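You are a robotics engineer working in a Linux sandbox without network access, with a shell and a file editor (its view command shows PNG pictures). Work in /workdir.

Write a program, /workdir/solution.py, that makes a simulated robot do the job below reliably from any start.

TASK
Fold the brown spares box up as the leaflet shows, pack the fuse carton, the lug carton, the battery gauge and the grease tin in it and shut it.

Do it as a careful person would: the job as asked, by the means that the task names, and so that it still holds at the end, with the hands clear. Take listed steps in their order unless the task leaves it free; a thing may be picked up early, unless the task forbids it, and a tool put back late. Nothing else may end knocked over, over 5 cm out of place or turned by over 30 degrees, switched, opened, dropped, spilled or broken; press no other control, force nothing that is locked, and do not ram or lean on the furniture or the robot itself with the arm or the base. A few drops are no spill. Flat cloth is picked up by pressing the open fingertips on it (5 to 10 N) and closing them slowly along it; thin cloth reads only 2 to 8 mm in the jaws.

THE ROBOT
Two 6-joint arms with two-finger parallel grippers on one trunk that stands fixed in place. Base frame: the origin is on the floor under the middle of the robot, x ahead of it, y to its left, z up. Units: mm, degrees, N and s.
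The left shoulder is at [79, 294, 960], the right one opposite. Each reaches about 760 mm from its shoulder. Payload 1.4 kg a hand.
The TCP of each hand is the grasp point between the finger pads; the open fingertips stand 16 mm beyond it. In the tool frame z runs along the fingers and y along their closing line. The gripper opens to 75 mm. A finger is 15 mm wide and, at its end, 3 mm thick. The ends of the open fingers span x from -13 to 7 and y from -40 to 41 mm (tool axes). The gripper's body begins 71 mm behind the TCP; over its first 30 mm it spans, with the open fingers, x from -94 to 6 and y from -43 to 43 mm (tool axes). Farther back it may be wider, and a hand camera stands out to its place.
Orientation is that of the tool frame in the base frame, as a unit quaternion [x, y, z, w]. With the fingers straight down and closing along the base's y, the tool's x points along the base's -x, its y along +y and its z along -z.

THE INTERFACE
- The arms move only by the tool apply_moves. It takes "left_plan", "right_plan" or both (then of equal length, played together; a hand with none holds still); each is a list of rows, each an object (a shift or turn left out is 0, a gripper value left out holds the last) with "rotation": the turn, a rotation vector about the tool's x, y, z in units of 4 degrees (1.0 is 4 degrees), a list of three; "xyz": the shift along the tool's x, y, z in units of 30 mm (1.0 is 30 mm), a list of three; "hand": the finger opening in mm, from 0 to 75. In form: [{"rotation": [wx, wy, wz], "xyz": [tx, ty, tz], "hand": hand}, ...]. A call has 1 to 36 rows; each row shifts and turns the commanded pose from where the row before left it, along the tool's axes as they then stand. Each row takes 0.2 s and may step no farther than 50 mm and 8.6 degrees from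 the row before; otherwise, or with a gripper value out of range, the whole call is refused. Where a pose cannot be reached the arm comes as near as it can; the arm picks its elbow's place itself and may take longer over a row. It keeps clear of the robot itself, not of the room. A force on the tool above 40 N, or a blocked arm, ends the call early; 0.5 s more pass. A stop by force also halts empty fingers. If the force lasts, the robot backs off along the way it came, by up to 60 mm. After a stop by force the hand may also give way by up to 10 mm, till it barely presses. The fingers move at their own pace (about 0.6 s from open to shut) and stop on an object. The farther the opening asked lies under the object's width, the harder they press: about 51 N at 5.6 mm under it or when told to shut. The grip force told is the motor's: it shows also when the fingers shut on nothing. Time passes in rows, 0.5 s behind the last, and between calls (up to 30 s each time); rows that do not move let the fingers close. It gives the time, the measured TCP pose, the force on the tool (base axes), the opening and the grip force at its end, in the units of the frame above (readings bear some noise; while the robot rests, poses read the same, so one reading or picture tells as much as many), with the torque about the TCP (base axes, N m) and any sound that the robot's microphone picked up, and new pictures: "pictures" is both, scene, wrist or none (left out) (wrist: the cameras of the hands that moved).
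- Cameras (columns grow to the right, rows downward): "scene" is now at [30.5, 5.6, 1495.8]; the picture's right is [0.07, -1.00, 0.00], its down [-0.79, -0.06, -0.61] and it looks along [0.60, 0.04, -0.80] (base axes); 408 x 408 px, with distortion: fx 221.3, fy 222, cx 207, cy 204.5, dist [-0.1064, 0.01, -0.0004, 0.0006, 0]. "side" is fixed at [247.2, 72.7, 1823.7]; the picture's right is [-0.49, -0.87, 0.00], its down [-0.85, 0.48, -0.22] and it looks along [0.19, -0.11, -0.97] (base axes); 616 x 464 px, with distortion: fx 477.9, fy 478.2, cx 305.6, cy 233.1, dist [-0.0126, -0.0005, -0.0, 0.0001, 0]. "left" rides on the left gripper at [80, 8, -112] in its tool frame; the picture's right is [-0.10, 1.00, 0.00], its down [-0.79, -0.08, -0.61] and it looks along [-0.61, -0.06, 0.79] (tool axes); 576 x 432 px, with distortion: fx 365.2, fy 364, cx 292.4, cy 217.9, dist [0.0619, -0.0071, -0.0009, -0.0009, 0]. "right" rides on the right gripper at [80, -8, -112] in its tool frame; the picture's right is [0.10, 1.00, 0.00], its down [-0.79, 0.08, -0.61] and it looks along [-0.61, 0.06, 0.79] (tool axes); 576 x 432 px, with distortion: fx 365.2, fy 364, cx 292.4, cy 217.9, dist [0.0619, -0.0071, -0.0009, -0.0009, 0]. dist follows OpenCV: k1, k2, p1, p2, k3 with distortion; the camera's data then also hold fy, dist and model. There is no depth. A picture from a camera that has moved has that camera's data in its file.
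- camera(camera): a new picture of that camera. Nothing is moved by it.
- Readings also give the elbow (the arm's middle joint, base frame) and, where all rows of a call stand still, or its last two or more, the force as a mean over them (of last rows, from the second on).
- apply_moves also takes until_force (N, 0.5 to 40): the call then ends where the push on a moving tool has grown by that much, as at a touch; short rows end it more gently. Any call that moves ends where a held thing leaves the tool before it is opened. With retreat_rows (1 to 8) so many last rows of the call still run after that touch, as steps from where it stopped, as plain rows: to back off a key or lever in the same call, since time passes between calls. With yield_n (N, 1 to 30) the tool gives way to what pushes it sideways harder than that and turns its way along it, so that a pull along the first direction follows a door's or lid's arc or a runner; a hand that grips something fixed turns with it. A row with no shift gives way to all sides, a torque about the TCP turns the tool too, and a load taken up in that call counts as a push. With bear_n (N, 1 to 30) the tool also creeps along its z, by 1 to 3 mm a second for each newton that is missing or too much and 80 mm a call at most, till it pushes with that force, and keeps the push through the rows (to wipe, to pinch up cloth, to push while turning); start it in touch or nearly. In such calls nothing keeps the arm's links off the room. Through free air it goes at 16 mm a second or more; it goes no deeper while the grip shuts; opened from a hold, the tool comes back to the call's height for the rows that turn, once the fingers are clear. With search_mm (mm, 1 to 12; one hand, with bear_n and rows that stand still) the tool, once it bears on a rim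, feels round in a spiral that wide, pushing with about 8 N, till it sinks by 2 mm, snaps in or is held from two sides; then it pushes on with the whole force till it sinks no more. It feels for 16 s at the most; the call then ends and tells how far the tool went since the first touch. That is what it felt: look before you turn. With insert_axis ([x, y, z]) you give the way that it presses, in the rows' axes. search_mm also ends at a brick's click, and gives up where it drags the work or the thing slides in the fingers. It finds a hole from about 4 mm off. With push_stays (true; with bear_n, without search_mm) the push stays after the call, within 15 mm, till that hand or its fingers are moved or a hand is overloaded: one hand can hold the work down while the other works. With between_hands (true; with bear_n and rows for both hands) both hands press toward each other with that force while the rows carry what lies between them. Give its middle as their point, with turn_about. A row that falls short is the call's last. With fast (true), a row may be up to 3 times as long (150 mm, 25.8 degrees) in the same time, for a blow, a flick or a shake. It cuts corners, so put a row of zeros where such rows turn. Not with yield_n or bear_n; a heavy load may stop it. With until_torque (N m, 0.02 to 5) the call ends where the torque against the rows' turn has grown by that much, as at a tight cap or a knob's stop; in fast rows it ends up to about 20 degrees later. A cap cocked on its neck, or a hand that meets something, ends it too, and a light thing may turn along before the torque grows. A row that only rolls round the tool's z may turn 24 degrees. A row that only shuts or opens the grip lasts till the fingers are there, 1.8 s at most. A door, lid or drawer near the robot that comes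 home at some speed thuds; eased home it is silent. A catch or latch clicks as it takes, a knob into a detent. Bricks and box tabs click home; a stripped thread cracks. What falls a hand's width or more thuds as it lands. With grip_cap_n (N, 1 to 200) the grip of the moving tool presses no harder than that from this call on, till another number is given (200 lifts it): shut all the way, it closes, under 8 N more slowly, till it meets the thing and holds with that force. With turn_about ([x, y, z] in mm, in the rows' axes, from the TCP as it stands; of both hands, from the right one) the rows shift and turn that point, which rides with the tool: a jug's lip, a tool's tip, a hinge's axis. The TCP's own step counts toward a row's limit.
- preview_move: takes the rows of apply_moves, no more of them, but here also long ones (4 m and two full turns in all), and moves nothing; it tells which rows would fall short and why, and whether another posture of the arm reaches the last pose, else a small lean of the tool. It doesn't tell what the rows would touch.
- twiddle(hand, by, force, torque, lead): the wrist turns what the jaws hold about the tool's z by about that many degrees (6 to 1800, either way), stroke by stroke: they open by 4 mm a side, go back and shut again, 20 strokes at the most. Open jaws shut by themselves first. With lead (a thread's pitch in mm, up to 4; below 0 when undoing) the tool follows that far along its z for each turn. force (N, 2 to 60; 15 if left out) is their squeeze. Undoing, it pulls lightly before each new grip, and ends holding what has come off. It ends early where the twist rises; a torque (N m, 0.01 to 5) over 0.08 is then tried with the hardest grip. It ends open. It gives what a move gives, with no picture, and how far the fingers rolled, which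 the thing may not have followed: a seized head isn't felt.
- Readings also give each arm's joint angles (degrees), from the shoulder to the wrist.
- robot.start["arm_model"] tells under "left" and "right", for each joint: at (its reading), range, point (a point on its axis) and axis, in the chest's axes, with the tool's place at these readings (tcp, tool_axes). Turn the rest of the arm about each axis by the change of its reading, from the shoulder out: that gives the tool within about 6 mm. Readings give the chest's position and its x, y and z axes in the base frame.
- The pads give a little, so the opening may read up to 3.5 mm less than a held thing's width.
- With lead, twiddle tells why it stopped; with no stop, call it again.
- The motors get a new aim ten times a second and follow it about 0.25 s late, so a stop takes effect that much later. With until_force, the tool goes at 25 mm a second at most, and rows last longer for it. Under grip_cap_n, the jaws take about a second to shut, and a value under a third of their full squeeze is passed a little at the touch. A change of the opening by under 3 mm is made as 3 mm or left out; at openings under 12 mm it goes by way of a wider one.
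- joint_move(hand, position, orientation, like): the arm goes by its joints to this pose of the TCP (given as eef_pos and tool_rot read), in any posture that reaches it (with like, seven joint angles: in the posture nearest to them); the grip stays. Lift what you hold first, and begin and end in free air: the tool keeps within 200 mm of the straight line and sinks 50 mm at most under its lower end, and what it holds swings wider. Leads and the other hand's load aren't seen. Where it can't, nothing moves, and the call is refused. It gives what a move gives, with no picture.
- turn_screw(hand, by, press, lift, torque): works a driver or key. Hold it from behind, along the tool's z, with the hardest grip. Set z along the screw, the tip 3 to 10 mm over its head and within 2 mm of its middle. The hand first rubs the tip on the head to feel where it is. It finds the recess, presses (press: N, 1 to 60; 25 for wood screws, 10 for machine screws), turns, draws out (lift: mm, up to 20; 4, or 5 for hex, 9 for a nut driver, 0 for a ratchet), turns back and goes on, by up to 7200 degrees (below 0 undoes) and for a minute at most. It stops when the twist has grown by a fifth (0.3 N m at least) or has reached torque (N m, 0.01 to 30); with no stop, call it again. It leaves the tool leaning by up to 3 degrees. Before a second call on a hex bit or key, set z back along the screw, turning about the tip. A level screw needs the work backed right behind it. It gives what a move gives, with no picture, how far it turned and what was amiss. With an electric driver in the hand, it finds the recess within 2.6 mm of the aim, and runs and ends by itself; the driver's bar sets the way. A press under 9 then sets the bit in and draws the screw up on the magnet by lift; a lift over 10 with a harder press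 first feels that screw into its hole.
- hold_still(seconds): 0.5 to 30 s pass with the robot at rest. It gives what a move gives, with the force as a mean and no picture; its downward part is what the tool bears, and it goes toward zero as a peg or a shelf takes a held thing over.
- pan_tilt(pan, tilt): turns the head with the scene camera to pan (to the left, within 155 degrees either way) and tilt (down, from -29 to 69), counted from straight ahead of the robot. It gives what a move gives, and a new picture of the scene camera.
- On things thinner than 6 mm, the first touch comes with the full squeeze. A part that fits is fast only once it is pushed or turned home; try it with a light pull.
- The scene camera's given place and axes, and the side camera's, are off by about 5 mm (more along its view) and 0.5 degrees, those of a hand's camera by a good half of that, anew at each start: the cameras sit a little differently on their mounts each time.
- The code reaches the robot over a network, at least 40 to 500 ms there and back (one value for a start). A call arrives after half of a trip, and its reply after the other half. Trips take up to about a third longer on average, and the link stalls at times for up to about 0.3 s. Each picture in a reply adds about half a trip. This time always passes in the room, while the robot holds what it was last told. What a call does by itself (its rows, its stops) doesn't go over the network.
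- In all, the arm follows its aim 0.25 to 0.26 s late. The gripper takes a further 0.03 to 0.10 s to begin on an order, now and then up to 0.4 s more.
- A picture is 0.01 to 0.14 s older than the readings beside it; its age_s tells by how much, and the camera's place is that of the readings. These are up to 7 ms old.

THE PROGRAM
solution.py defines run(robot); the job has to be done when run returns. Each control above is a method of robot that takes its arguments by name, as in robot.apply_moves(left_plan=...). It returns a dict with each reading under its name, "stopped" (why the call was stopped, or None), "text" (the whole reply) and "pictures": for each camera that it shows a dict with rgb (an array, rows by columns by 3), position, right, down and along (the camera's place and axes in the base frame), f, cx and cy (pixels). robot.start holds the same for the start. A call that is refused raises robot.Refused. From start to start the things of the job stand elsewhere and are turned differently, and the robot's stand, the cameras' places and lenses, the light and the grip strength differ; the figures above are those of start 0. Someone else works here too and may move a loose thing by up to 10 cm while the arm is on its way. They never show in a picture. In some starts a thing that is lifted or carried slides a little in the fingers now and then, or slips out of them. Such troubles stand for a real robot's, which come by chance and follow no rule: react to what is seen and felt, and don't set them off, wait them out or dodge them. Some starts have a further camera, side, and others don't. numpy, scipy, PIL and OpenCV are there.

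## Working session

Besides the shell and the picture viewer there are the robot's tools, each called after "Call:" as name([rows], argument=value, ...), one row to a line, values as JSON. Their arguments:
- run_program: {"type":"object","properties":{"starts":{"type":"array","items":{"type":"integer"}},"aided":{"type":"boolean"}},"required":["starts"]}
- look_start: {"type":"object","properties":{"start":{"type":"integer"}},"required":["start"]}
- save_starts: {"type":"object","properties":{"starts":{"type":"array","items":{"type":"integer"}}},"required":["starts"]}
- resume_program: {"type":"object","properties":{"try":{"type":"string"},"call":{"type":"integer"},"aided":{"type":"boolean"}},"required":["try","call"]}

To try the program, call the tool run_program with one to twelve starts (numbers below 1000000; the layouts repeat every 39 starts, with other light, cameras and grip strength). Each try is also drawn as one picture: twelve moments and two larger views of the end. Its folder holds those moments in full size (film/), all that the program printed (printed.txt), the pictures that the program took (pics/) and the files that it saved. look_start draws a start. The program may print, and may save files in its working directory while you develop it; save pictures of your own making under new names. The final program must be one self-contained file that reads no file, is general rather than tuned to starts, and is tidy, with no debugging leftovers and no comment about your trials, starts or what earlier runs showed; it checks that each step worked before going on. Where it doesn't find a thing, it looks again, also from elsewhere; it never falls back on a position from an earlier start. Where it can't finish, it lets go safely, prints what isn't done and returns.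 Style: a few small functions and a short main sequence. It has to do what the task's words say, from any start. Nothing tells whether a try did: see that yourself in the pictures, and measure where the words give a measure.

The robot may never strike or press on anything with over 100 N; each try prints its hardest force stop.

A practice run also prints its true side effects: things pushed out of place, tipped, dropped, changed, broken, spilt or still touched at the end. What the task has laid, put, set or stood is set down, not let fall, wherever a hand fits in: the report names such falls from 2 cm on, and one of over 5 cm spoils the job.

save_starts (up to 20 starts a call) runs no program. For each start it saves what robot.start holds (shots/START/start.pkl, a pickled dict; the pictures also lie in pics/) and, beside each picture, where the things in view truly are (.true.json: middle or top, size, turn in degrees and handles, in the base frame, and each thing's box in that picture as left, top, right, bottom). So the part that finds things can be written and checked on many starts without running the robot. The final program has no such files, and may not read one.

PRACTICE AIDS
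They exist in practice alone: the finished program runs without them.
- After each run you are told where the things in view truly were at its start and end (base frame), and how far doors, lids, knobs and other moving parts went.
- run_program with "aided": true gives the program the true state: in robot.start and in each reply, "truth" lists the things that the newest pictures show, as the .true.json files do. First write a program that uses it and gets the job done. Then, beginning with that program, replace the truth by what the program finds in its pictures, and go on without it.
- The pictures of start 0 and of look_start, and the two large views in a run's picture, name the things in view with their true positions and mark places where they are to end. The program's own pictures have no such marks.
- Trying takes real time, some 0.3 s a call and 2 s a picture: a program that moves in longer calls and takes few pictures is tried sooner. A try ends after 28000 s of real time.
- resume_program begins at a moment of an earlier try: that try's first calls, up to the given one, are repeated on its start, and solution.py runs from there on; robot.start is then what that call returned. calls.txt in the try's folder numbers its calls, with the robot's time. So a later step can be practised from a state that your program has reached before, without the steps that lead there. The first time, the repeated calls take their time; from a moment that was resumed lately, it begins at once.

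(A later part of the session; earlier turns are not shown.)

```bash
cd /workdir; cat dev/common.py; echo ------; cat dev/t7.py; echo -----; cat dev/build.py dev/p dev/S.py dev/u.py dev/mont.py
```

```text
import pickle,os,time
np.set_printoptions(suppress=True,linewidth=200,precision=1)
SHORT={'inner wall':'iw','wall top':'wt','front wall':'fw','right front ear':'rfe','left front ear':'lfe','right back ear':'rbe','left back ear':'lbe','right side':'rs','left side':'ls','back wall':'bw','lid':'lid','lid flap':'flap','right lid wing':'rw','left lid wing':'lw'}
KEY={'iw':'inner','wt':'top','fw':'front','rfe':('front ear',1),'lfe':('front ear',-1),'rbe':('back ear',1),'lbe':('back ear',-1),'rs':('side',1),'ls':('side',-1),'bw':'back','lid':'lid','flap':'flap','rw':('wing',1),'lw':('wing',-1)}
def things(o):
    t=o.get('truth'); t=t if isinstance(t,list) else t['things']
    return {x['name'].replace('brown spares box','').strip():x for x in t}
LAST={}
def show(robot,tag='',cam=None):
    o=robot.camera(camera=cam or ('side' if 'side' in robot.start['pictures'] or LAST.get('side') else 'scene')); T=things(o); LAST.update(T)
    print('  ##',tag,(T['']['centre'],T['']['yaw'],T['']['tilt']) if '' in T else None,' '.join(f"{v}={T[k]['now']:.0f}" for k,v in SHORT.items() if k in T and abs(T[k]['now'])>.5))
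    return true_box()
def true_box():
    T=LAST; return Box(*T['']['centre'][:2],T['']['yaw'],{KEY[v]:T[k]['now'] for k,v in SHORT.items() if k in T})
def extra(o):
    return ' | '.join(l for l in o['text'].split('\n') if not l.startswith(('time','left_','right_','chest','head','left joints','right joints')))[:150]
def say(arm,box,tag=''):
    s=arm.pose(); print(tag,arm.side[0],'tip',(s.tip()-box.t)@box.R,'err',(s.tip()-arm.step.tip())@box.R,turn_of(s.R@arm.step.R.T)@box.R,'F',arm.force@box.R,'w %.1f/%.1f'%(arm.width,arm.told),'g',arm.reply[arm.side+'_gripper_force'],extra(arm.reply))
def setup(robot,fresh=False):
    arms=[Arm(robot,s) for s in ('left','right')]
    play({a:joint_line(a,a.step,Step(PARK[a.side],DOWN,75)) for a in arms},30)
    box=show(robot,'start'); f='/workdir/dev/cal/%s.pkl'%os.getcwd().split('start')[-1]
    if fresh or not os.path.exists(f):
        for a in arms:
            sightings,m=calibrate(a,box); E=[]
            for v,R,t,W in sightings:
                Q,p=v.modelled(); Qm,tm=v.mounted(); tip=(TIP-tm)@Qm
                E.append(np.r_[p+Q@tip-(t+R@tip),turn_of(Q@R.T)])
            print(a.side,len(sightings),'%.2f'%m,'off',a.offset,'flex',a.flex*10,'mount',a.mount,a.root-ROOTS[a.side],'droop',a.droop*10,'res',np.median(np.abs(E),0)*1.5)
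        pickle.dump([(a.offset,a.flex,a.mount,a.droop,a.root) for a in arms],open(f,'wb'))
    for a,k in zip(arms,pickle.load(open(f,'rb'))): a.offset,a.flex,a.mount,a.droop,a.root=k; a.step=a.pose()
    return arms,box
class Counted:
    def __init__(s,r): s.r=r; s.n=0; s.start=r.start; s.Refused=r.Refused
    def __getattr__(s,k):
        f=getattr(s.r,k)
        def g(**kw):
            s.n+=1; o=f(**kw)
            if o.get('stopped') or 'out of reach' in o.get('text','') or 'leant' in o.get('text',''): print('   !!',s.n,o.get('stopped'),extra(o))
            return o
        return g
def save(name,arms,**more):
    r=arms[0].robot; d=[{k:v for k,v in a.__dict__.items() if k not in('robot','reply')} for a in arms]
    d=[{k:((v.p,v.R,v.opening,v.pushes) if k=='step' else v) for k,v in x.items()} for x in d]
    os.makedirs('/workdir/dev/ck',exist_ok=True); pickle.dump((d,dict(LAST),r.n,more),open('/workdir/dev/ck/%s.pkl'%name,'wb')); print('CHECKPOINT',name,os.path.basename(os.getcwd()),r.n)
def restore(robot,name):
    d,last,robot.n,more=pickle.load(open('/workdir/dev/ck/%s.pkl'%name,'rb')); LAST.update(last); LAST['side']=1; arms=[]
    for x in d:
        a=Arm.__new__(Arm); a.__dict__.update(x); a.robot=robot; a.step=Step(*x['step']); arms.append(a)
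    return arms,show(robot,'resume')
def run(robot):
    try: trial(Counted(robot))
    except Exception:
        import traceback; traceback.print_exc(file=__import__('sys').stdout)
    print('\n'*2500)
def pinch_frame(u,cam,tilt,roll):
    R=turned(tilt*cross(EZ,cam))@frame(-EZ,cam)
    R=turned(roll*cross(u,EZ))@R
    return R,int(np.sign(R[:,1]@u))
def holder(arm,points,others,opening=0):
    best=None
    for k,pt in enumerate(points):
        for az in range(0,360,30):
            for tl in (0,15,30,45):
                if tl==0 and az: continue
                z=turned(az*EZ)@vec(sind(tl),0,-cosd(tl))
                for c in range(0,360,30):
                    R=frame(z,turned(c*EZ)@EX); s=with_tip(pt,R,opening)
                    if opening and abs(R[2,1])>.05: continue
                    m=arm.margin(s)
                    if m<10: continue
                    B=arm.balls(s); hi=B[2*len(FINGER):]
                    if (hi[:,2]-hi[:,3]).min()<765 or trunk_gap(B)<30: continue
                    g=min(gap(B,o) for o in others); sc=min(g,40)+min(m,25)*.5-tl*.3-k*3
                    if best is None or sc>best[0]: best=(sc,s,m,az,tl,c,k,g)
    print('hold',best[0],best[2:]); return best[1]

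def hinge_pose(H,u,c,tilt):
    def S(roll,w,d=1.5,lift=0,fi=0,fo=0,fx=0):
        R,g=pinch_frame(u,c*cross(EZ,u),tilt,roll); s=with_tip(H-d*u+(lift+3*abs(sind(tilt)))*EZ,R,w,-g)
        s.pushes=[(s.tip(-g),-fi*EZ),(s.tip(g),-fo*EZ-fx*u)]; return s
    return S
def pick_pinch(arms,H,u,rolls,tilts=range(-30,46,5),w=50):
    def sc(a,c,t):
        S=hinge_pose(H,u,c,t); st=[S(r,w if r<50 else 3) for r in rolls]
        return min(20,*(a.margin(s) for s in st),*(trunk_gap(a.balls(s))-15 for s in st))-abs(t)*.3
    best=max((sc(a,c,t),i,c,t) for i,a in enumerate(arms) for c in (1,-1) for t in tilts)
    print('pinch',best); return arms[best[1]],best[2],best[3]
ORI=[(tl,frame(turned(az*EZ)@vec(sind(tl),0,-cosd(tl)),turned(c*EZ)@EX)) for tl in (0,15,30,45) for az in range(0,360,30 if tl else 360) for c in range(0,360,30)]
def card_balls(box,skip=()):
    out=[]
    for name,(R,t) in box.frames().items():
        if name in skip: continue
        o=PANELS[name][3]; lo,hi=o.min(0),o.max(0)
        g=np.stack(np.meshgrid(*[np.linspace(lo[k],hi[k],int((hi[k]-lo[k])/14)+2) for k in (0,1)],[HALF]),-1).reshape(-1,3)@R.T+t
        out.append(g[g[:,2]>TABLE+8])
    g=np.vstack(out); return np.c_[g,np.full(len(g),2.)]
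LEAF=np.array([(565+z*.15,y,740+z,5) for y in range(-130,240,20) for z in range(0,280,20)],float)
def room(arm,steps,obst=(),floor=-99):
    m=25
    for s in steps:
        m=min(m,arm.margin(s))
        if m<floor: return m
    for s in steps:
        B=arm.balls(s); hi=B[2*len(FINGER):]
        m=min(m,trunk_gap(B)-15,(hi[:,2]-hi[:,3]).min()-TABLE+5,gap(B,LEAF),*(gap(B,o)-k for o,k in obst if len(o)))
        if m<floor: return m
    return m
def best_ori(arm,pts,obst=(),opening=0,ori=None):
    best=(-99,None)
    for tl,R in ori or ORI:
        sc=room(arm,[with_tip(p,R,opening) for p in pts],obst,best[0]+tl*.1)-tl*.1
        if sc>best[0]: best=(sc,R)
    return best
def between(a,b,s): return Box(a.x+s*(b.x-a.x),a.y+s*(b.y-a.y),a.yaw+s*((b.yaw-a.yaw+180)%360-180),a.angles)
def hover(a,step,**k):
    a.go(*joint_line(a,a.step,step),pace=30,**k)
def park(*arms):
    for a in arms: a.grip=0
    play({a:joint_line(a,a.step,Step(PARK[a.side],DOWN,75)) for a in arms},30)
def drag(robot,arms,box,goal,edge,N=6,spots=None):
    way=[between(box,goal,s) for s in np.linspace(0,1,9)]
    spots=spots or [(x,y) for x in (-70,0,70) for y in (-160,-100,-50,0,50,100,150,200,250)]
    def fine(a,p):
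        P=np.array([b.at(*p,3) for b in way]); r=np.hypot(*(P-a.root)[:,:2].T)
        return P if P[:,0].min()>max(edge+15,260) and r.max()<560 and P[:,0].max()<520 else None
    C=[[P for P in (fine(a,p) for p in spots) if P is not None] for a in arms]
    sep,A,B=max(((min(np.linalg.norm(A[0]-B[0]),300)+.5*min((A-B)[:,1].min(),150),A,B) for A in C[0] for B in C[1]),key=lambda c:c[0])
    s1,R1=best_ori(arms[0],A[::4],[(card_balls(b),0) for b in way[::4]]); o=np.vstack([arms[0].balls(with_tip(p,R1,0)) for p in A[::4]])
    s2,R2=best_ori(arms[1],B[::4],[(o,15)]+[(card_balls(b),0) for b in way[::4]]); print('drag',sep,s1,s2,(A[0]-box.t)@box.R,(B[0]-box.t)@box.R)
    job=list(zip(arms,(A,B),(R1,R2)))
    play({a:joint_line(a,a.step,with_tip(P[0]+70*EZ,R,0)) for a,P,R in job},30)
    play({a:[with_tip(P[0]+5*EZ,R,0),with_tip(P[0],R,0,force=-N*EZ)] for a,P,R in job},10)
    plans={a:[] for a in arms}; n=int(max(np.linalg.norm(np.diff(P,axis=0),axis=1).sum() for _,P,_ in job)/7)+2
    for s in np.linspace(0,8,n+1)[1:]:
        i=min(int(s),7)
        for a,P,R in job: plans[a]+=a.plan([with_tip(P[i]+(s-i)*(P[i+1]-P[i]),R,0,force=-N*EZ+.45*N*unit(P[i+1]-P[i]))],99)
    send(plans)
    for a in arms: say(a,goal,'dragged')
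    play({a:[with_tip(P[-1],R,0,force=-N*EZ),with_tip(P[-1]+4*EZ,R,0),with_tip(P[-1]+70*EZ,R,0)] for a,P,R in job},10); park(*arms)
    return show(robot,'dragged')
def hinge_pose(H,u,c,tilt):
    def S(roll,w,d=1.5,lift=0,fi=0,fo=0,M=0):
        R,g=pinch_frame(u,c*cross(EZ,u),tilt,roll); s=with_tip(H-d*u+(lift+3*abs(sind(tilt)))*EZ,R,w,-g)
        s.pushes=[(s.tip(-g),-(fi+M*20)*EZ),(s.tip(-g)+50*u,M*20*EZ),(s.tip(g),-fo*EZ)]; s.g=g; return s
    return S
def pick_pinch(arms,Hs,u,rolls,tilts,obst=()):
    best=(-99,)
    for a in arms:
        for k,H in enumerate(Hs):
            for c in (1,-1):
                for t in tilts:
                    S=hinge_pose(H,u,c,t); sc=room(a,[S(r,w) for r,w in rolls],obst,best[0])-abs(t)*.15-k*.5
                    if sc>best[0]: best=(sc,a,k,c,t)
    print('pinch %.1f'%best[0],best[1].side,best[2:]); return best[1:]
def truth_angle(robot,a,name):
    LAST.update(things(robot.camera(camera=a.side))); return true_box().angles[name]

def twist_pose(H,u,c,tilt,u0):
    def S(phi,w,D=0,M=0,back=0):
        R,g=pinch_frame(u,c*cross(EZ,u),tilt,phi-90); e=cosd(phi)*u+sind(phi)*EZ; P=H+(u0+back)*e; s=with_tip(P,R,w)
        s.pushes=[(H,-(D+M*20)*EZ),(H+50*u,M*20*EZ)]; return s
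    return S
def pick_twist(arms,Hs,u,phis,obst,u0):
    best=(-99,)
    for a in arms:
        for k,H in enumerate(Hs):
            for c in (1,-1):
                for t in (0,15,-15,30,-30,45,-45):
                    S=twist_pose(H,u,c,t,u0); sc=room(a,[S(p,w) for p,w in phis],obst,best[0])-abs(t)*.1-k*.5
                    if sc>best[0]: best=(sc,a,k,c,t)
    print('twist %.1f'%best[0],best[1].side,best[2:]); return best[1:]
def flat_fold(robot,arms,box,name,Hbs,U,W,K,top=155,skip=(),u0=17,stop=45):
    obst=[(card_balls(box,[name,*skip]),-8)]
    a,k,c,t=pick_pinch(arms,[box.at(*h,3) for h in Hbs],box.way(*U),((-4,65),(45,45)),(-12,0,12),obst); Hb=Hbs[k]
    mk=lambda b:hinge_pose(b.at(*Hb,3),b.way(*U),c,t); S=mk(box); hover(a,S(-3,75,d=14,lift=60))
    M=lambda phi:K*min(phi,.34*phi+12)
    for n in range(7):
        box=fit_box([HandView(a)],show(robot,'',a.side),creases=[(name,3)]); S=mk(box); u=box.way(*U); rest=box.angles[name]
        if rest>stop: break
        w0=W*cosd(rest)+9; r0=-np.degrees(np.arcsin(3/w0))+.5
        a.go(S(r0,w0,d=4,lift=30),S(r0,w0,d=4,lift=6),pace=15); a.go(S(r0,w0,d=4),S(r0,w0,d=4,fi=12,fo=4),pace=5)
        a.grip=14; a.go(S(r0,w0-9,d=0,fi=12,fo=4),pace=3); a.wait(); log=[]
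        for roll in (10,22,34,45):
            d=np.clip((box.at(*Hb)-a.pose().tip(-a.step.g))@u,-5,12)
            log.append('d%.1f w%.1f g%.0f'%(d,a.width,a.reply[a.side+'_gripper_force']))
            a.go(S(roll,a.width,d=d,fi=15,M=M(roll+8+rest)*.8),pace=6); log.append('| %d:%.0f e%.1f'%(roll,truth_angle(robot,a,name),turn_of(a.pose().R@a.step.R.T)@cross(u,EZ)))
            if a.width<20: break
        print('  ',*log,'w%.1f'%a.width)
        a.go(S(min(roll,10),a.width,d=d,fi=4),pace=12); a.grip=0; a.go(a.step.but(3*EZ,opening=min(75,w0+8),pushes=[])); a.go(S(-3,75,d=14,lift=60),pace=20)
    if not top: park(a); return show(robot,'end')
    a0=a; a,k,c,t=pick_twist(arms,[box.at(*h,1.5) for h in Hbs],box.way(*U),((80,50),(120,3),(top,3)),obst,u0); Hb=Hbs[k]
    if a is not a0: park(a0)
    mk=lambda b:twist_pose(b.at(*Hb,1.5),b.way(*U),c,t,u0); S=mk(box); hover(a,S(85,75,back=60))
    box=fit_box([HandView(a)],show(robot,'',a.side),creases=[(name,3)]); S=mk(box); u=box.way(*U)
    a.go(S(80,60,back=40),S(80,60)); a.grip=60; a.go(S(85,3,D=4),S(90,3,D=6),pace=6); a.wait()
    for phi in (120,140,top):
        a.go(S(phi,3,D=8,M=M(phi)),pace=8); print('  twist',phi,truth_angle(robot,a,name),'e%.1f'%(turn_of(a.pose().R@a.step.R.T)@cross(u,EZ)),a.width,(a.pose().tip()-a.step.tip())@box.R)
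    a.go(S(90,3,D=3),pace=12); a.grip=0; a.go(S(90,40)); a.go(S(90,40,back=70)); park(a)
    return show(robot,'end')
def plan_hold(arm,box,spots,others,skip=()):
    best=(-99,)
    for k,p in enumerate(spots):
        sc,R=best_ori(arm,[box.at(*p,3)],[(others,15),(card_balls(box,skip),-5)])
        if sc-k>best[0]: best=(sc-k,p,R)
    print('hold %.1f'%best[0],best[1],box.R.T@best[2][:,2]); return best[1:]
def hold(arm,box,p,R,N=14):
    P=box.at(*p,3); hover(arm,with_tip(P+90*EZ,R,0)); arm.go(with_tip(P+6*EZ,R,0),pace=15); arm.go(with_tip(P,R,0),with_tip(P,R,0,force=-N*EZ),pace=4)
def unhold(arm):
    arm.go(arm.step.but(pushes=[]),arm.step.but(90*EZ,pushes=[]),pace=10); park(arm)
def ear_path(box,s,f,betas,r=40,z=30):
    out=[]
    for b in betas:
        d=vec(-s*sind(b),f*cosd(b),0); n=vec(s*cosd(b),f*sind(b),0); M=.003*np.clip(b+14,0,.34*max(b,0)+14)
        out.append((box.at(*(vec(s*98,f*73.3,z)+r*d+6*n)),-box.way(*n)*M/r*1000))
    return out
------
def trial(robot):
    arms,box=restore(robot,'side2'); robot.n=179
    for f,nm in ((-1,'front ear'),(1,'back ear')):
        skip=[(nm,1),(nm,-1)]; opts=[]
        for a in arms:
            r=[best_ori(a,[p for p,_ in ear_path(box,s,f,(-45,40,125))],[(card_balls(box,skip),-8)],ori=ORI[:300]) for s in (1,-1)]
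            opts.append((min(x[0] for x in r)+(3 if (box.way(0,f)[1]>0)==(a.side=='left') else -30),a,[x[1] for x in r]))
        sc,a,Rs=max(opts,key=lambda o:o[0]); h=arms[1-arms.index(a)]; print('ears',sc,a.side)
        others=np.vstack([a.balls(with_tip(p,R,0)) for s,R in zip((1,-1),Rs) for p,_ in ear_path(box,s,f,(-45,40,125))])
        hold(h,box,*plan_hold(h,box,[(0,-f*35),(30,-f*35),(-30,-f*35)],others)); box=show(robot,'held')
        for s,R in zip((1,-1),Rs):
            P=ear_path(box,s,f,range(-45,126,10)); hover(a,with_tip(P[0][0]+70*EZ,R,0))
            a.go(*[with_tip(p,R,0,force=F) for p,F in P],pace=10); say(a,box,'pushed'); show(robot)
            p=ear_path(box,s,f,(90,50)); a.go(with_tip(p[0][0],R,0),with_tip(p[1][0],R,0),with_tip(p[1][0]+70*EZ,R,0)); box=show(robot,'off')
        park(a); unhold(h)
    box=show(robot,'end'); save('ears',arms)
-----
import glob,sys
parts=[open(f).read().strip('\n') for f in sorted(glob.glob('/workdir/src/[a-y]_*.py'))]
parts+=[open(f).read().strip('\n') for f in (['/workdir/dev/common.py',sys.argv[1]] if len(sys.argv)>1 else ['/workdir/src/z_main.py'])]
open('/workdir/solution.py','w').write('\n\n\n'.join(parts)+'\n')
#!/bin/bash
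grep -v '^$' $(ls -d /workdir/runs/* | tail -1)/printed.txt | cut -c1-${1:-170}
import glob as _g,sys,pickle
for _f in sorted(_g.glob('/workdir/src/[a-y]_*.py')): exec(compile(open(_f).read(),_f,'exec'))
np.set_printoptions(suppress=True,linewidth=200,precision=1)
import numpy as np, cv2, json, pickle
def Kd(p): return np.array([[p['f'],0,p['cx']],[0,p.get('fy',p['f']),p['cy']],[0,0,1.]]), np.array(p.get('dist',[0]*5),float)
def axes(p): return np.array([p['right'],p['down'],p['along']],float)
def rays(p,uv):
    K,d=Kd(p); n=cv2.undistortPointsIter(np.array(uv,float).reshape(-1,1,2),K,d,None,None,(3,30,1e-9)).reshape(-1,2)
    return np.c_[n,np.ones(len(n))]@axes(p)
def onz(p,uv,z):
    r=rays(p,uv); c=np.array(p['position'],float); return c+r*((z-c[2])/r[:,2])[:,None]
def proj(p,X):
    K,d=Kd(p); Y=(np.array(X,float).reshape(-1,3)-np.array(p['position']))@axes(p).T
    return cv2.projectPoints(Y,np.zeros(3),np.zeros(3),K,d)[0].reshape(-1,2)
def tri(obs):
    A=np.zeros((3,3));b=np.zeros(3)
    for p,uv in obs:
        r=rays(p,[uv])[0]; r/=np.linalg.norm(r); M=np.eye(3)-np.outer(r,r); A+=M; b+=M@np.array(p['position'])
    return np.linalg.solve(A,b)
def load(path):
    p=json.load(open(path[:-4]+'.json')); p['rgb']=cv2.imread(path)[...,::-1].copy(); return p
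def start(s): return pickle.load(open(f'/workdir/shots/{s}/start.pkl','rb'))
def truth(s):
    th={}
    for c in ['side','scene','left','right']:
        for t in json.load(open(f'/workdir/shots/{s}/pics/000_{c}.true.json'))['things']: th.setdefault(t['name'],t)
    return th
import sys,glob,cv2,numpy as np,os
# mont.py run cam first last step cols [y0 y1 x0 x1] [scale]
a=sys.argv[1:]
run=sorted(glob.glob('/workdir/runs/*'))[-1] if a[0]=='-' else glob.glob(f'/workdir/runs/{a[0]}*')[0]
fs=sorted(glob.glob(f'{run}/pics/*_{a[1]}.png'))
fs=[fs[int(i)] for i in a[2].split(',')] if ',' in a[2] else fs[slice(*[int(x) if x else None for x in a[2].split(':')])]
cols=int(a[3]); ims=[]
for f in fs:
    im=cv2.imread(f)
    if len(a)>7: im=im[int(a[4]):int(a[5]),int(a[6]):int(a[7])]
    sc=float(a[-1]) if len(a) in (5,9) else 1
    im=cv2.resize(im,None,fx=sc,fy=sc,interpolation=cv2.INTER_CUBIC if sc>1 else cv2.INTER_AREA); cv2.putText(im,os.path.basename(f)[:-4],(2,12),0,.45,(0,255,255),1); ims.append(im)
h=max(i.shape[0] for i in ims);w=max(i.shape[1] for i in ims)
ims=[cv2.copyMakeBorder(i,0,h-i.shape[0],0,w-i.shape[1],0) for i in ims]
while len(ims)%cols: ims.append(ims[0]*0)
cv2.imwrite('/tmp/m.png',np.vstack([np.hstack(ims[i:i+cols]) for i in range(0,len(ims),cols)]))
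```

View /workdir/start0/pics/000_scene.png

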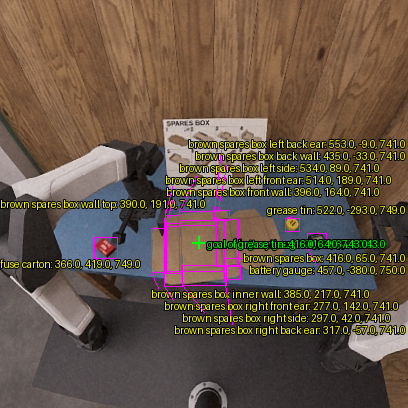

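View /workdir/start0/pics/000_side.png

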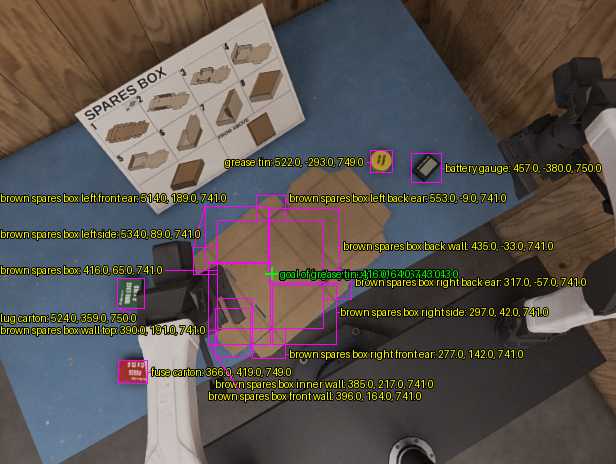

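```bash
cd /workdir; ls dev dev/ck dev/cal runs; ls /tmp/*.png; sed -i 's/; robot.n=179//' dev/t7.py; cd dev; python3 build.py t7.py; cat ../shots/1/pics/000_side.true.json | head -c 3000
```

```text
dev:
S.py
__pycache__
avg.npy
avg.py
build.py
cal
ck
common.py
errfit.py
fitlog.py
fits.pkl
fric.py
kin.py
lib.py
mont.py
offcal.py
p
reach.py
rect.py
stiff.py
t1.py
t2.py
t3.py
t4.py
t5.py
t6.py
t7.py
tips.py
u.py
vis.py

dev/cal:
1.pkl

dev/ck:
dragged.pkl
ears.pkl
one.pkl
side1.pkl
side2.pkl
two.pkl

runs:
003_start0
004_start0
005_start0
006_start0
007_start1
008_start1
009_start1
010_start1
010_start19
010_start33
011_start1
012_start1
013_start1
013_start25
013_start4
013_start9
014_start1
015_start1
016_start1
017_start1
018_start1
019_start1
020_start1
021_start1
022_start1
023_start1
024_start1
025_start1
/tmp/a.png
/tmp/m.png
/tmp/m2.png
{"time_s": 0.0, "things": [{"name": "brown spares box", "centre": [319.0, 90.0, 741.0], "size": [193.0, 153.0, 3.0], "yaw": 176.0, "tilt": 0, "foot_top_z": [740.0, 743.0], "box": [267, 163, 376, 273]}, {"name": "fuse carton", "centre": [310.0, 347.0, 749.0], "size": [70.0, 45.0, 18.0], "yaw": -131.0, "tilt": 0, "foot_top_z": [740.0, 758.0], "box": [406, 137, 431, 160]}, {"name": "brown spares box inside", "top": [319.0, 88.0, 743.0], "size": [166.0, 116.0], "yaw": 176.0}, {"name": "lug carton", "centre": [359.0, 444.0, 750.0], "size": [65.0, 48.0, 20.0], "yaw": -39.0, "tilt": 0, "foot_top_z": [740.0, 760.0], "box": [450, 126, 474, 158]}, {"name": "battery gauge", "centre": [385.0, -407.0, 750.0], "size": [58.0, 42.0, 20.0], "yaw": -174.0, "tilt": 0, "foot_top_z": [740.0, 760.0], "box": [114, 364, 150, 402]}, {"name": "grease tin", "centre": [508.0, -290.0, 749.0], "size": [50.0, 50.0, 19.0], "yaw": -113.0, "tilt": 0, "foot_top_z":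 [740.0, 759.0], "box": [204, 387, 231, 415]}, {"name": "brown spares box lid", "centre": [305.0, -106.0, 741.0], "moves": "turns", "axis": [-1.0, 0.07, 0.0], "pivot": [310.0, -34.0, 741.0], "now": 0.0, "shut_open": [90.0, 0.0], "box": [215, 269, 292, 319]}, {"name": "brown spares box lid flap", "centre": [298.0, -196.0, 741.0], "handles": [[297.0, -209.0, 741.0]], "moves": "turns", "axis": [-1.0, 0.07, 0.0], "pivot": [299.0, -177.0, 741.0], "now": 0.0, "shut_open": [90.0, 0.0], "box": [176, 254, 230, 322]}, {"name": "brown spares box left lid wing", "centre": [414.0, -117.0, 741.0], "handles": [[427.0, -129.0, 741.0]], "moves": "turns", "axis": [-0.07, -1.0, 0.0], "pivot": [396.0, -112.0, 741.0], "now": 0.0, "shut_open": [90.0, 0.0], "box": [235, 285, 291, 331]}, {"name": "brown spares box back wall", "centre": [311.0, -10.0, 741.0], "moves": "turns", "axis": [-1.0, 0.07, 0.0], "pivot": [313.0, 14.0, 741.0], "now": -0.0, "shut_open": [90.0, 0.0], "box": [247, 197, 314, 285]}, {"name": "brown spares box right lid wing", "centre": [194.0, -101.0, 741.0], "handles": [[180.0, -111.0, 741.0]], "moves": "turns", "axis": [0.07, 1.0, 0.0], "pivot": [213.0, -99.0, 741.0], "now": 0.0, "shut_open": [90.0, 0.0]}, {"name": "brown spares box front wall", "centre": [326.0, 191.0, 741.0], "moves": "turns", "axis": [1.0, -0.07, 0.0], "pivot": [324.0, 167.0, 741.0], "now": -0.0, "shut_open": [90.0, 0.0], "box": [328, 159, 396, 236]}, {"name": "brown spares box wall top", "centre": [328.0, 218.0, 741.0], "moves": "turns", "axis": [1.0, -0.07, 0.0], "pivot": [328.0, 214.0, 741.0], "now": -0.0, "shut_open": [90.0, 0.0], "box": [364, 177, 397, 223]}, {"name": "brown spares box right front ear", "centre": [206.0, 201.0, 741.0], "handles": [[212.0, 223.0, 741.0]], "moves": "turns", "axis": [1.0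, -0.07, 0.0], "pivot": [203.0, 172.0, 741.0], "now": -0.0, "shut_open": [90.0, 0.0], "box": [316, 138, 348, 163]}, {"name": "brown spares box inner wall", "centre": [330.0, 245.0, 741.0], "handles": [[331.0, 260.0, 741.0]], "moves": "turns", "axis": [1.
```

Call:
resume_program(try="024_start1", call=187, aided=true)

```text
start 1: the program ran to its end; ended at 435 s after 36 calls; force stops 0; side effects: none; picture: runs/026_start1/film.png
truly, at the start (base frame, mm): brown spares box middle [319.0, 90.0, 741.0], turned 176.0 degrees; fuse carton middle [310.0, 347.0, 749.0], turned -131.0 degrees; brown spares box inside top [319.0, 88.0, 743.0], turned 176.0 degrees; lug carton middle [359.0, 444.0, 750.0], turned -39.0 degrees; battery gauge middle [385.0, -407.0, 750.0], turned -174.0 degrees; grease tin middle [508.0, -290.0, 749.0], turned -113.0 degrees; brown spares box lid middle [305.0, -106.0, 741.0], turned to 0.0 degrees (shut 90.0, open 0.0); brown spares box lid flap middle [298.0, -196.0, 741.0], turned to 0.0 degrees (shut 90.0, open 0.0); brown spares box left lid wing middle [414.0, -117.0, 741.0], turned to 0.0 degrees (shut 90.0, open 0.0); brown spares box back wall middle [311.0, -10.0, 741.0], turned to -0.0 degrees (shut 90.0, open 0.0); brown spares box right lid wing middle [194.0, -101.0, 741.0], turned to 0.0 degrees (shut 90.0, open 0.0); brown spares box front wall middle [326.0, 191.0, 741.0], turned to -0.0 degrees (shut 90.0, open 0.0); brown spares box wall top middle [328.0, 218.0, 741.0], turned to -0.0 degrees (shut 90.0, open 0.0); brown spares box right front ear middle [206.0, 201.0, 741.0], turned to -0.0 degrees (shut 90.0, open 0.0); brown spares box inner wall middle [330.0, 245.0, 741.0], turned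 to 0.0 degrees (shut 90.0, open 0.0); brown spares box left back ear middle [432.0, -18.0, 741.0], turned to 0.0 degrees (shut 90.0, open 0.0)
truly, at the end (base frame, mm): brown spares box middle [418.0, -5.0, 742.0], turned 158.0 degrees; fuse carton middle [310.0, 347.0, 749.0], turned -131.0 degrees; brown spares box inside top [417.0, -7.0, 743.0], turned 158.0 degrees; lug carton middle [359.0, 444.0, 750.0], turned -39.0 degrees; battery gauge middle [385.0, -407.0, 750.0], turned -174.0 degrees; grease tin middle [508.0, -290.0, 749.0], turned -113.0 degrees; brown spares box lid flap middle [309.0, -271.0, 742.0], turned to 0.2 degrees (shut 90.0, open 0.0); brown spares box left lid wing middle [444.0, -231.0, 742.0], turned to 0.2 degrees (shut 90.0, open 0.0); brown spares box lid middle [343.0, -187.0, 742.0], turned to 0.1 degrees (shut 90.0, open 0.0); brown spares box right front ear middle [363.0, 128.0, 765.0], turned to -4.6 degrees (shut 90.0, open 0.0); brown spares box right lid wing middle [240.0, -148.0, 742.0], turned to 0.1 degrees (shut 90.0, open 0.0); brown spares box inner wall middle [476.0, 138.0, 742.0], turned to 0.5 degrees (shut 90.0, open 0.0); brown spares box left back ear middle [459.0, -126.0, 767.0], turned to 32.8 degrees (shut 90.0, open 0.0); brown spares box wall top middle [466.0, 113.0, 742.0], turned to 0.4 degrees (shut 90.0, open 0.0); brown spares box back wall middle [380.0, -98.0, 742.0], turned to -0.1 degrees (shut 90.0, open 0.0); brown spares box right back ear middle [290.0, -61.0, 766.0], turned to 2.3 degrees (shut 90.0, open 0.0)
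truly, parts that move: brown spares box lid turns from 90 (shut) to 0 (open) degrees: 0 at the start, -0.2 to 1.9 on the way, 0.1 at the end; brown spares box lid flap turns from 90 (shut) to 0 (open) degrees: 0 at the start, 0 to 0.2 on the way, 0.2 at the end; brown spares box left lid wing turns from 90 (shut) to 0 (open) degrees: 0 at the start, 0 to 0.2 on the way, 0.2 at the end; brown spares box back wall turns from 90 (shut) to 0 (open) degrees: -0 at the start, -2.5 to 0.1 on the way, -0.1 at the end; brown spares box right lid wing turns from 90 (shut) to 0 (open) degrees: 0 at the start, -0.2 to 0.2 on the way, 0.1 at the end; brown spares box front wall turns from 90 (shut) to 0 (open) degrees: -0 at the start, -0 to 0.7 on the way, 0.1 at the end; brown spares box wall top turns from 90 (shut) to 0 (open) degrees: -0 at the start, -0.1 to 0.8 on the way, 0.4 at the end; brown spares box right front ear turns from 90 (shut) to 0 (open) degrees: -0 at the start, -30.8 to 0.7 on the way, -4.6 at the end
```

```bash
cd /workdir; dev/p 220
```

```text
  ## resume ([341.0, 74.0, 742.0], 140.0, 0) rfe=-14 rbe=-14 lbe=-15 rs=85
ears 26.5 left
hold 1.2 (30, 35) [ 0.1 -0.5 -0.9]
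   !! 191 None right hand out of reach, approached as far as the arm can: row 5 (row 5: the arm would meet the robot's body; short by 15.0 mm and 3.0 degrees) | stop
  ## held ([342.0, 74.0, 741.0], 139.0, 0) rfe=-14 lfe=-14 rbe=-14 lbe=-15 rs=85 ls=84
pushed l tip [ 91.7 -42.3  33.8] err [29.9 12.9  3.8] [ 2.2 -6.4 -0.4] F [-0.5 -1.6 -0.4] w 0.0/0.0 g 40.9 stops so far: 1, the hardest at 40 N
  ##  ([342.0, 72.0, 741.0], 139.0, 0) iw=1 wt=1 rfe=1 rbe=-14 lbe=-15 rs=119 ls=84
  ## off ([344.0, 73.0, 741.0], 138.0, 0) iw=1 wt=1 rbe=-14 lbe=-15 rs=128 ls=84
pushed l tip [-93.5 -35.9  38.8] err [-31.7  19.4   8.8] [ 2.7  5.9 -2.8] F [ 1.8 -0.5  0.7] w 0.0/0.0 g 40.4 stops so far: 1, the hardest at 40 N
  ##  ([344.0, 73.0, 741.0], 138.0, 0) iw=1 wt=1 rbe=-14 lbe=-15 rs=85 ls=101
  ## off ([344.0, 76.0, 741.0], 140.0, 0) iw=1 lfe=1 rbe=-14 lbe=-15 rs=85 ls=85
   !! 204 None right hand out of reach, approached as far as the arm can: row 1 (row 1: the arm would meet the robot's body; short by 6.0 mm and 1.0 degrees) | stops
ears 6.37219906627999 right
hold 12.8 (0, -35) [-0.1  0.7 -0.7]
  ## held ([389.0, -16.0, 742.0], 142.0, 0) iw=1 rfe=-2 lfe=1 rbe=-14 lbe=-15 rs=82 ls=79
pushed r tip [ 81.2 114.9  27.9] err [19.4 59.6 -2.1] [15.5 -4.7 -1.4] F [-0.4  9.7  8. ] w 1.5/3.0 g 0.0 stops so far: 1, the hardest at 40 N
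  ##  ([398.0, -14.0, 742.0], 147.0, 1) iw=1 fw=1 rfe=-18 lfe=1 rbe=18 rs=103 bw=-2 lid=2
  ## off ([398.0, -14.0, 742.0], 147.0, 1) fw=1 rfe=-5 lfe=1 rbe=2 rs=85 bw=-1
pushed r tip [-83.1  80.6   3.6] err [-21.4  25.3 -26.4] [ 6.2  2.4 -0.4] F [1.2 4.8 3.1] w 2.0/3.0 g 0.0 stops so far: 1, the hardest at 40 N
  ##  ([418.0, -5.0, 741.0], 158.0, 0) rfe=-5 lbe=68 rs=85 ls=92
  ## off ([418.0, -5.0, 742.0], 158.0, 0) rfe=-5 rbe=2 lbe=33 rs=85
  ## end ([418.0, -5.0, 742.0], 158.0, 0) rfe=-5 rbe=2 lbe=33
CHECKPOINT ears 026_start1 223
```

View /workdir/runs/026_start1/film.png

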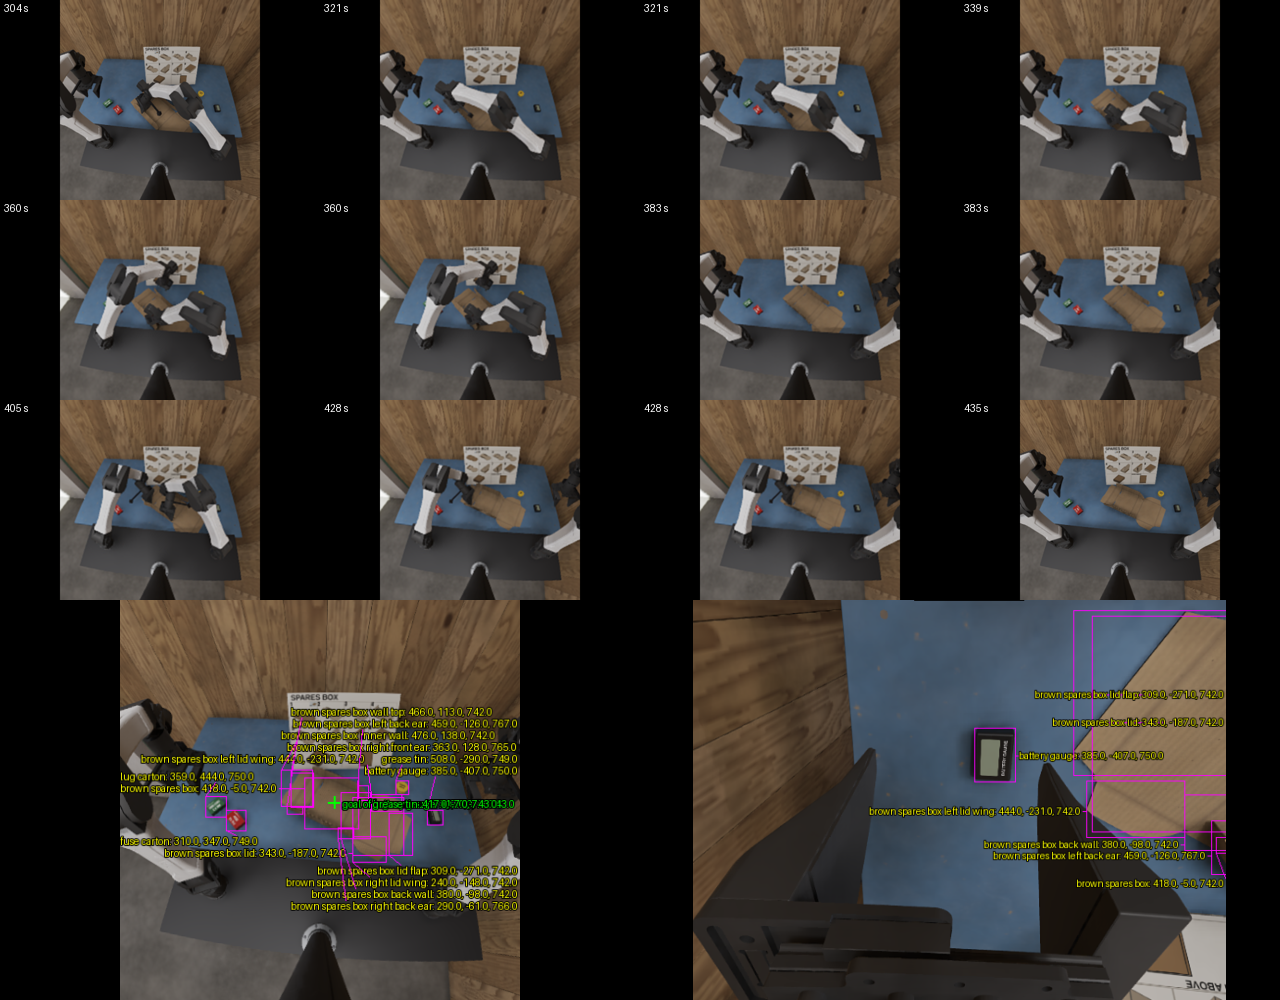

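```bash
cd /workdir; ls runs/026_start1/pics | head -50; python3 dev/mont.py - side 1:10 3 100 400 150 500 1.3
```

```text
226_side.json
226_side.png
227_side.json
227_side.png
232_side.json
232_side.png
235_side.json
235_side.png
237_side.json
237_side.png
241_side.json
241_side.png
243_side.json
243_side.png
251_side.json
251_side.png
255_side.json
255_side.png
257_side.json
257_side.png
260_side.json
260_side.png
262_side.json
262_side.png
267_side.json
267_side.png
```

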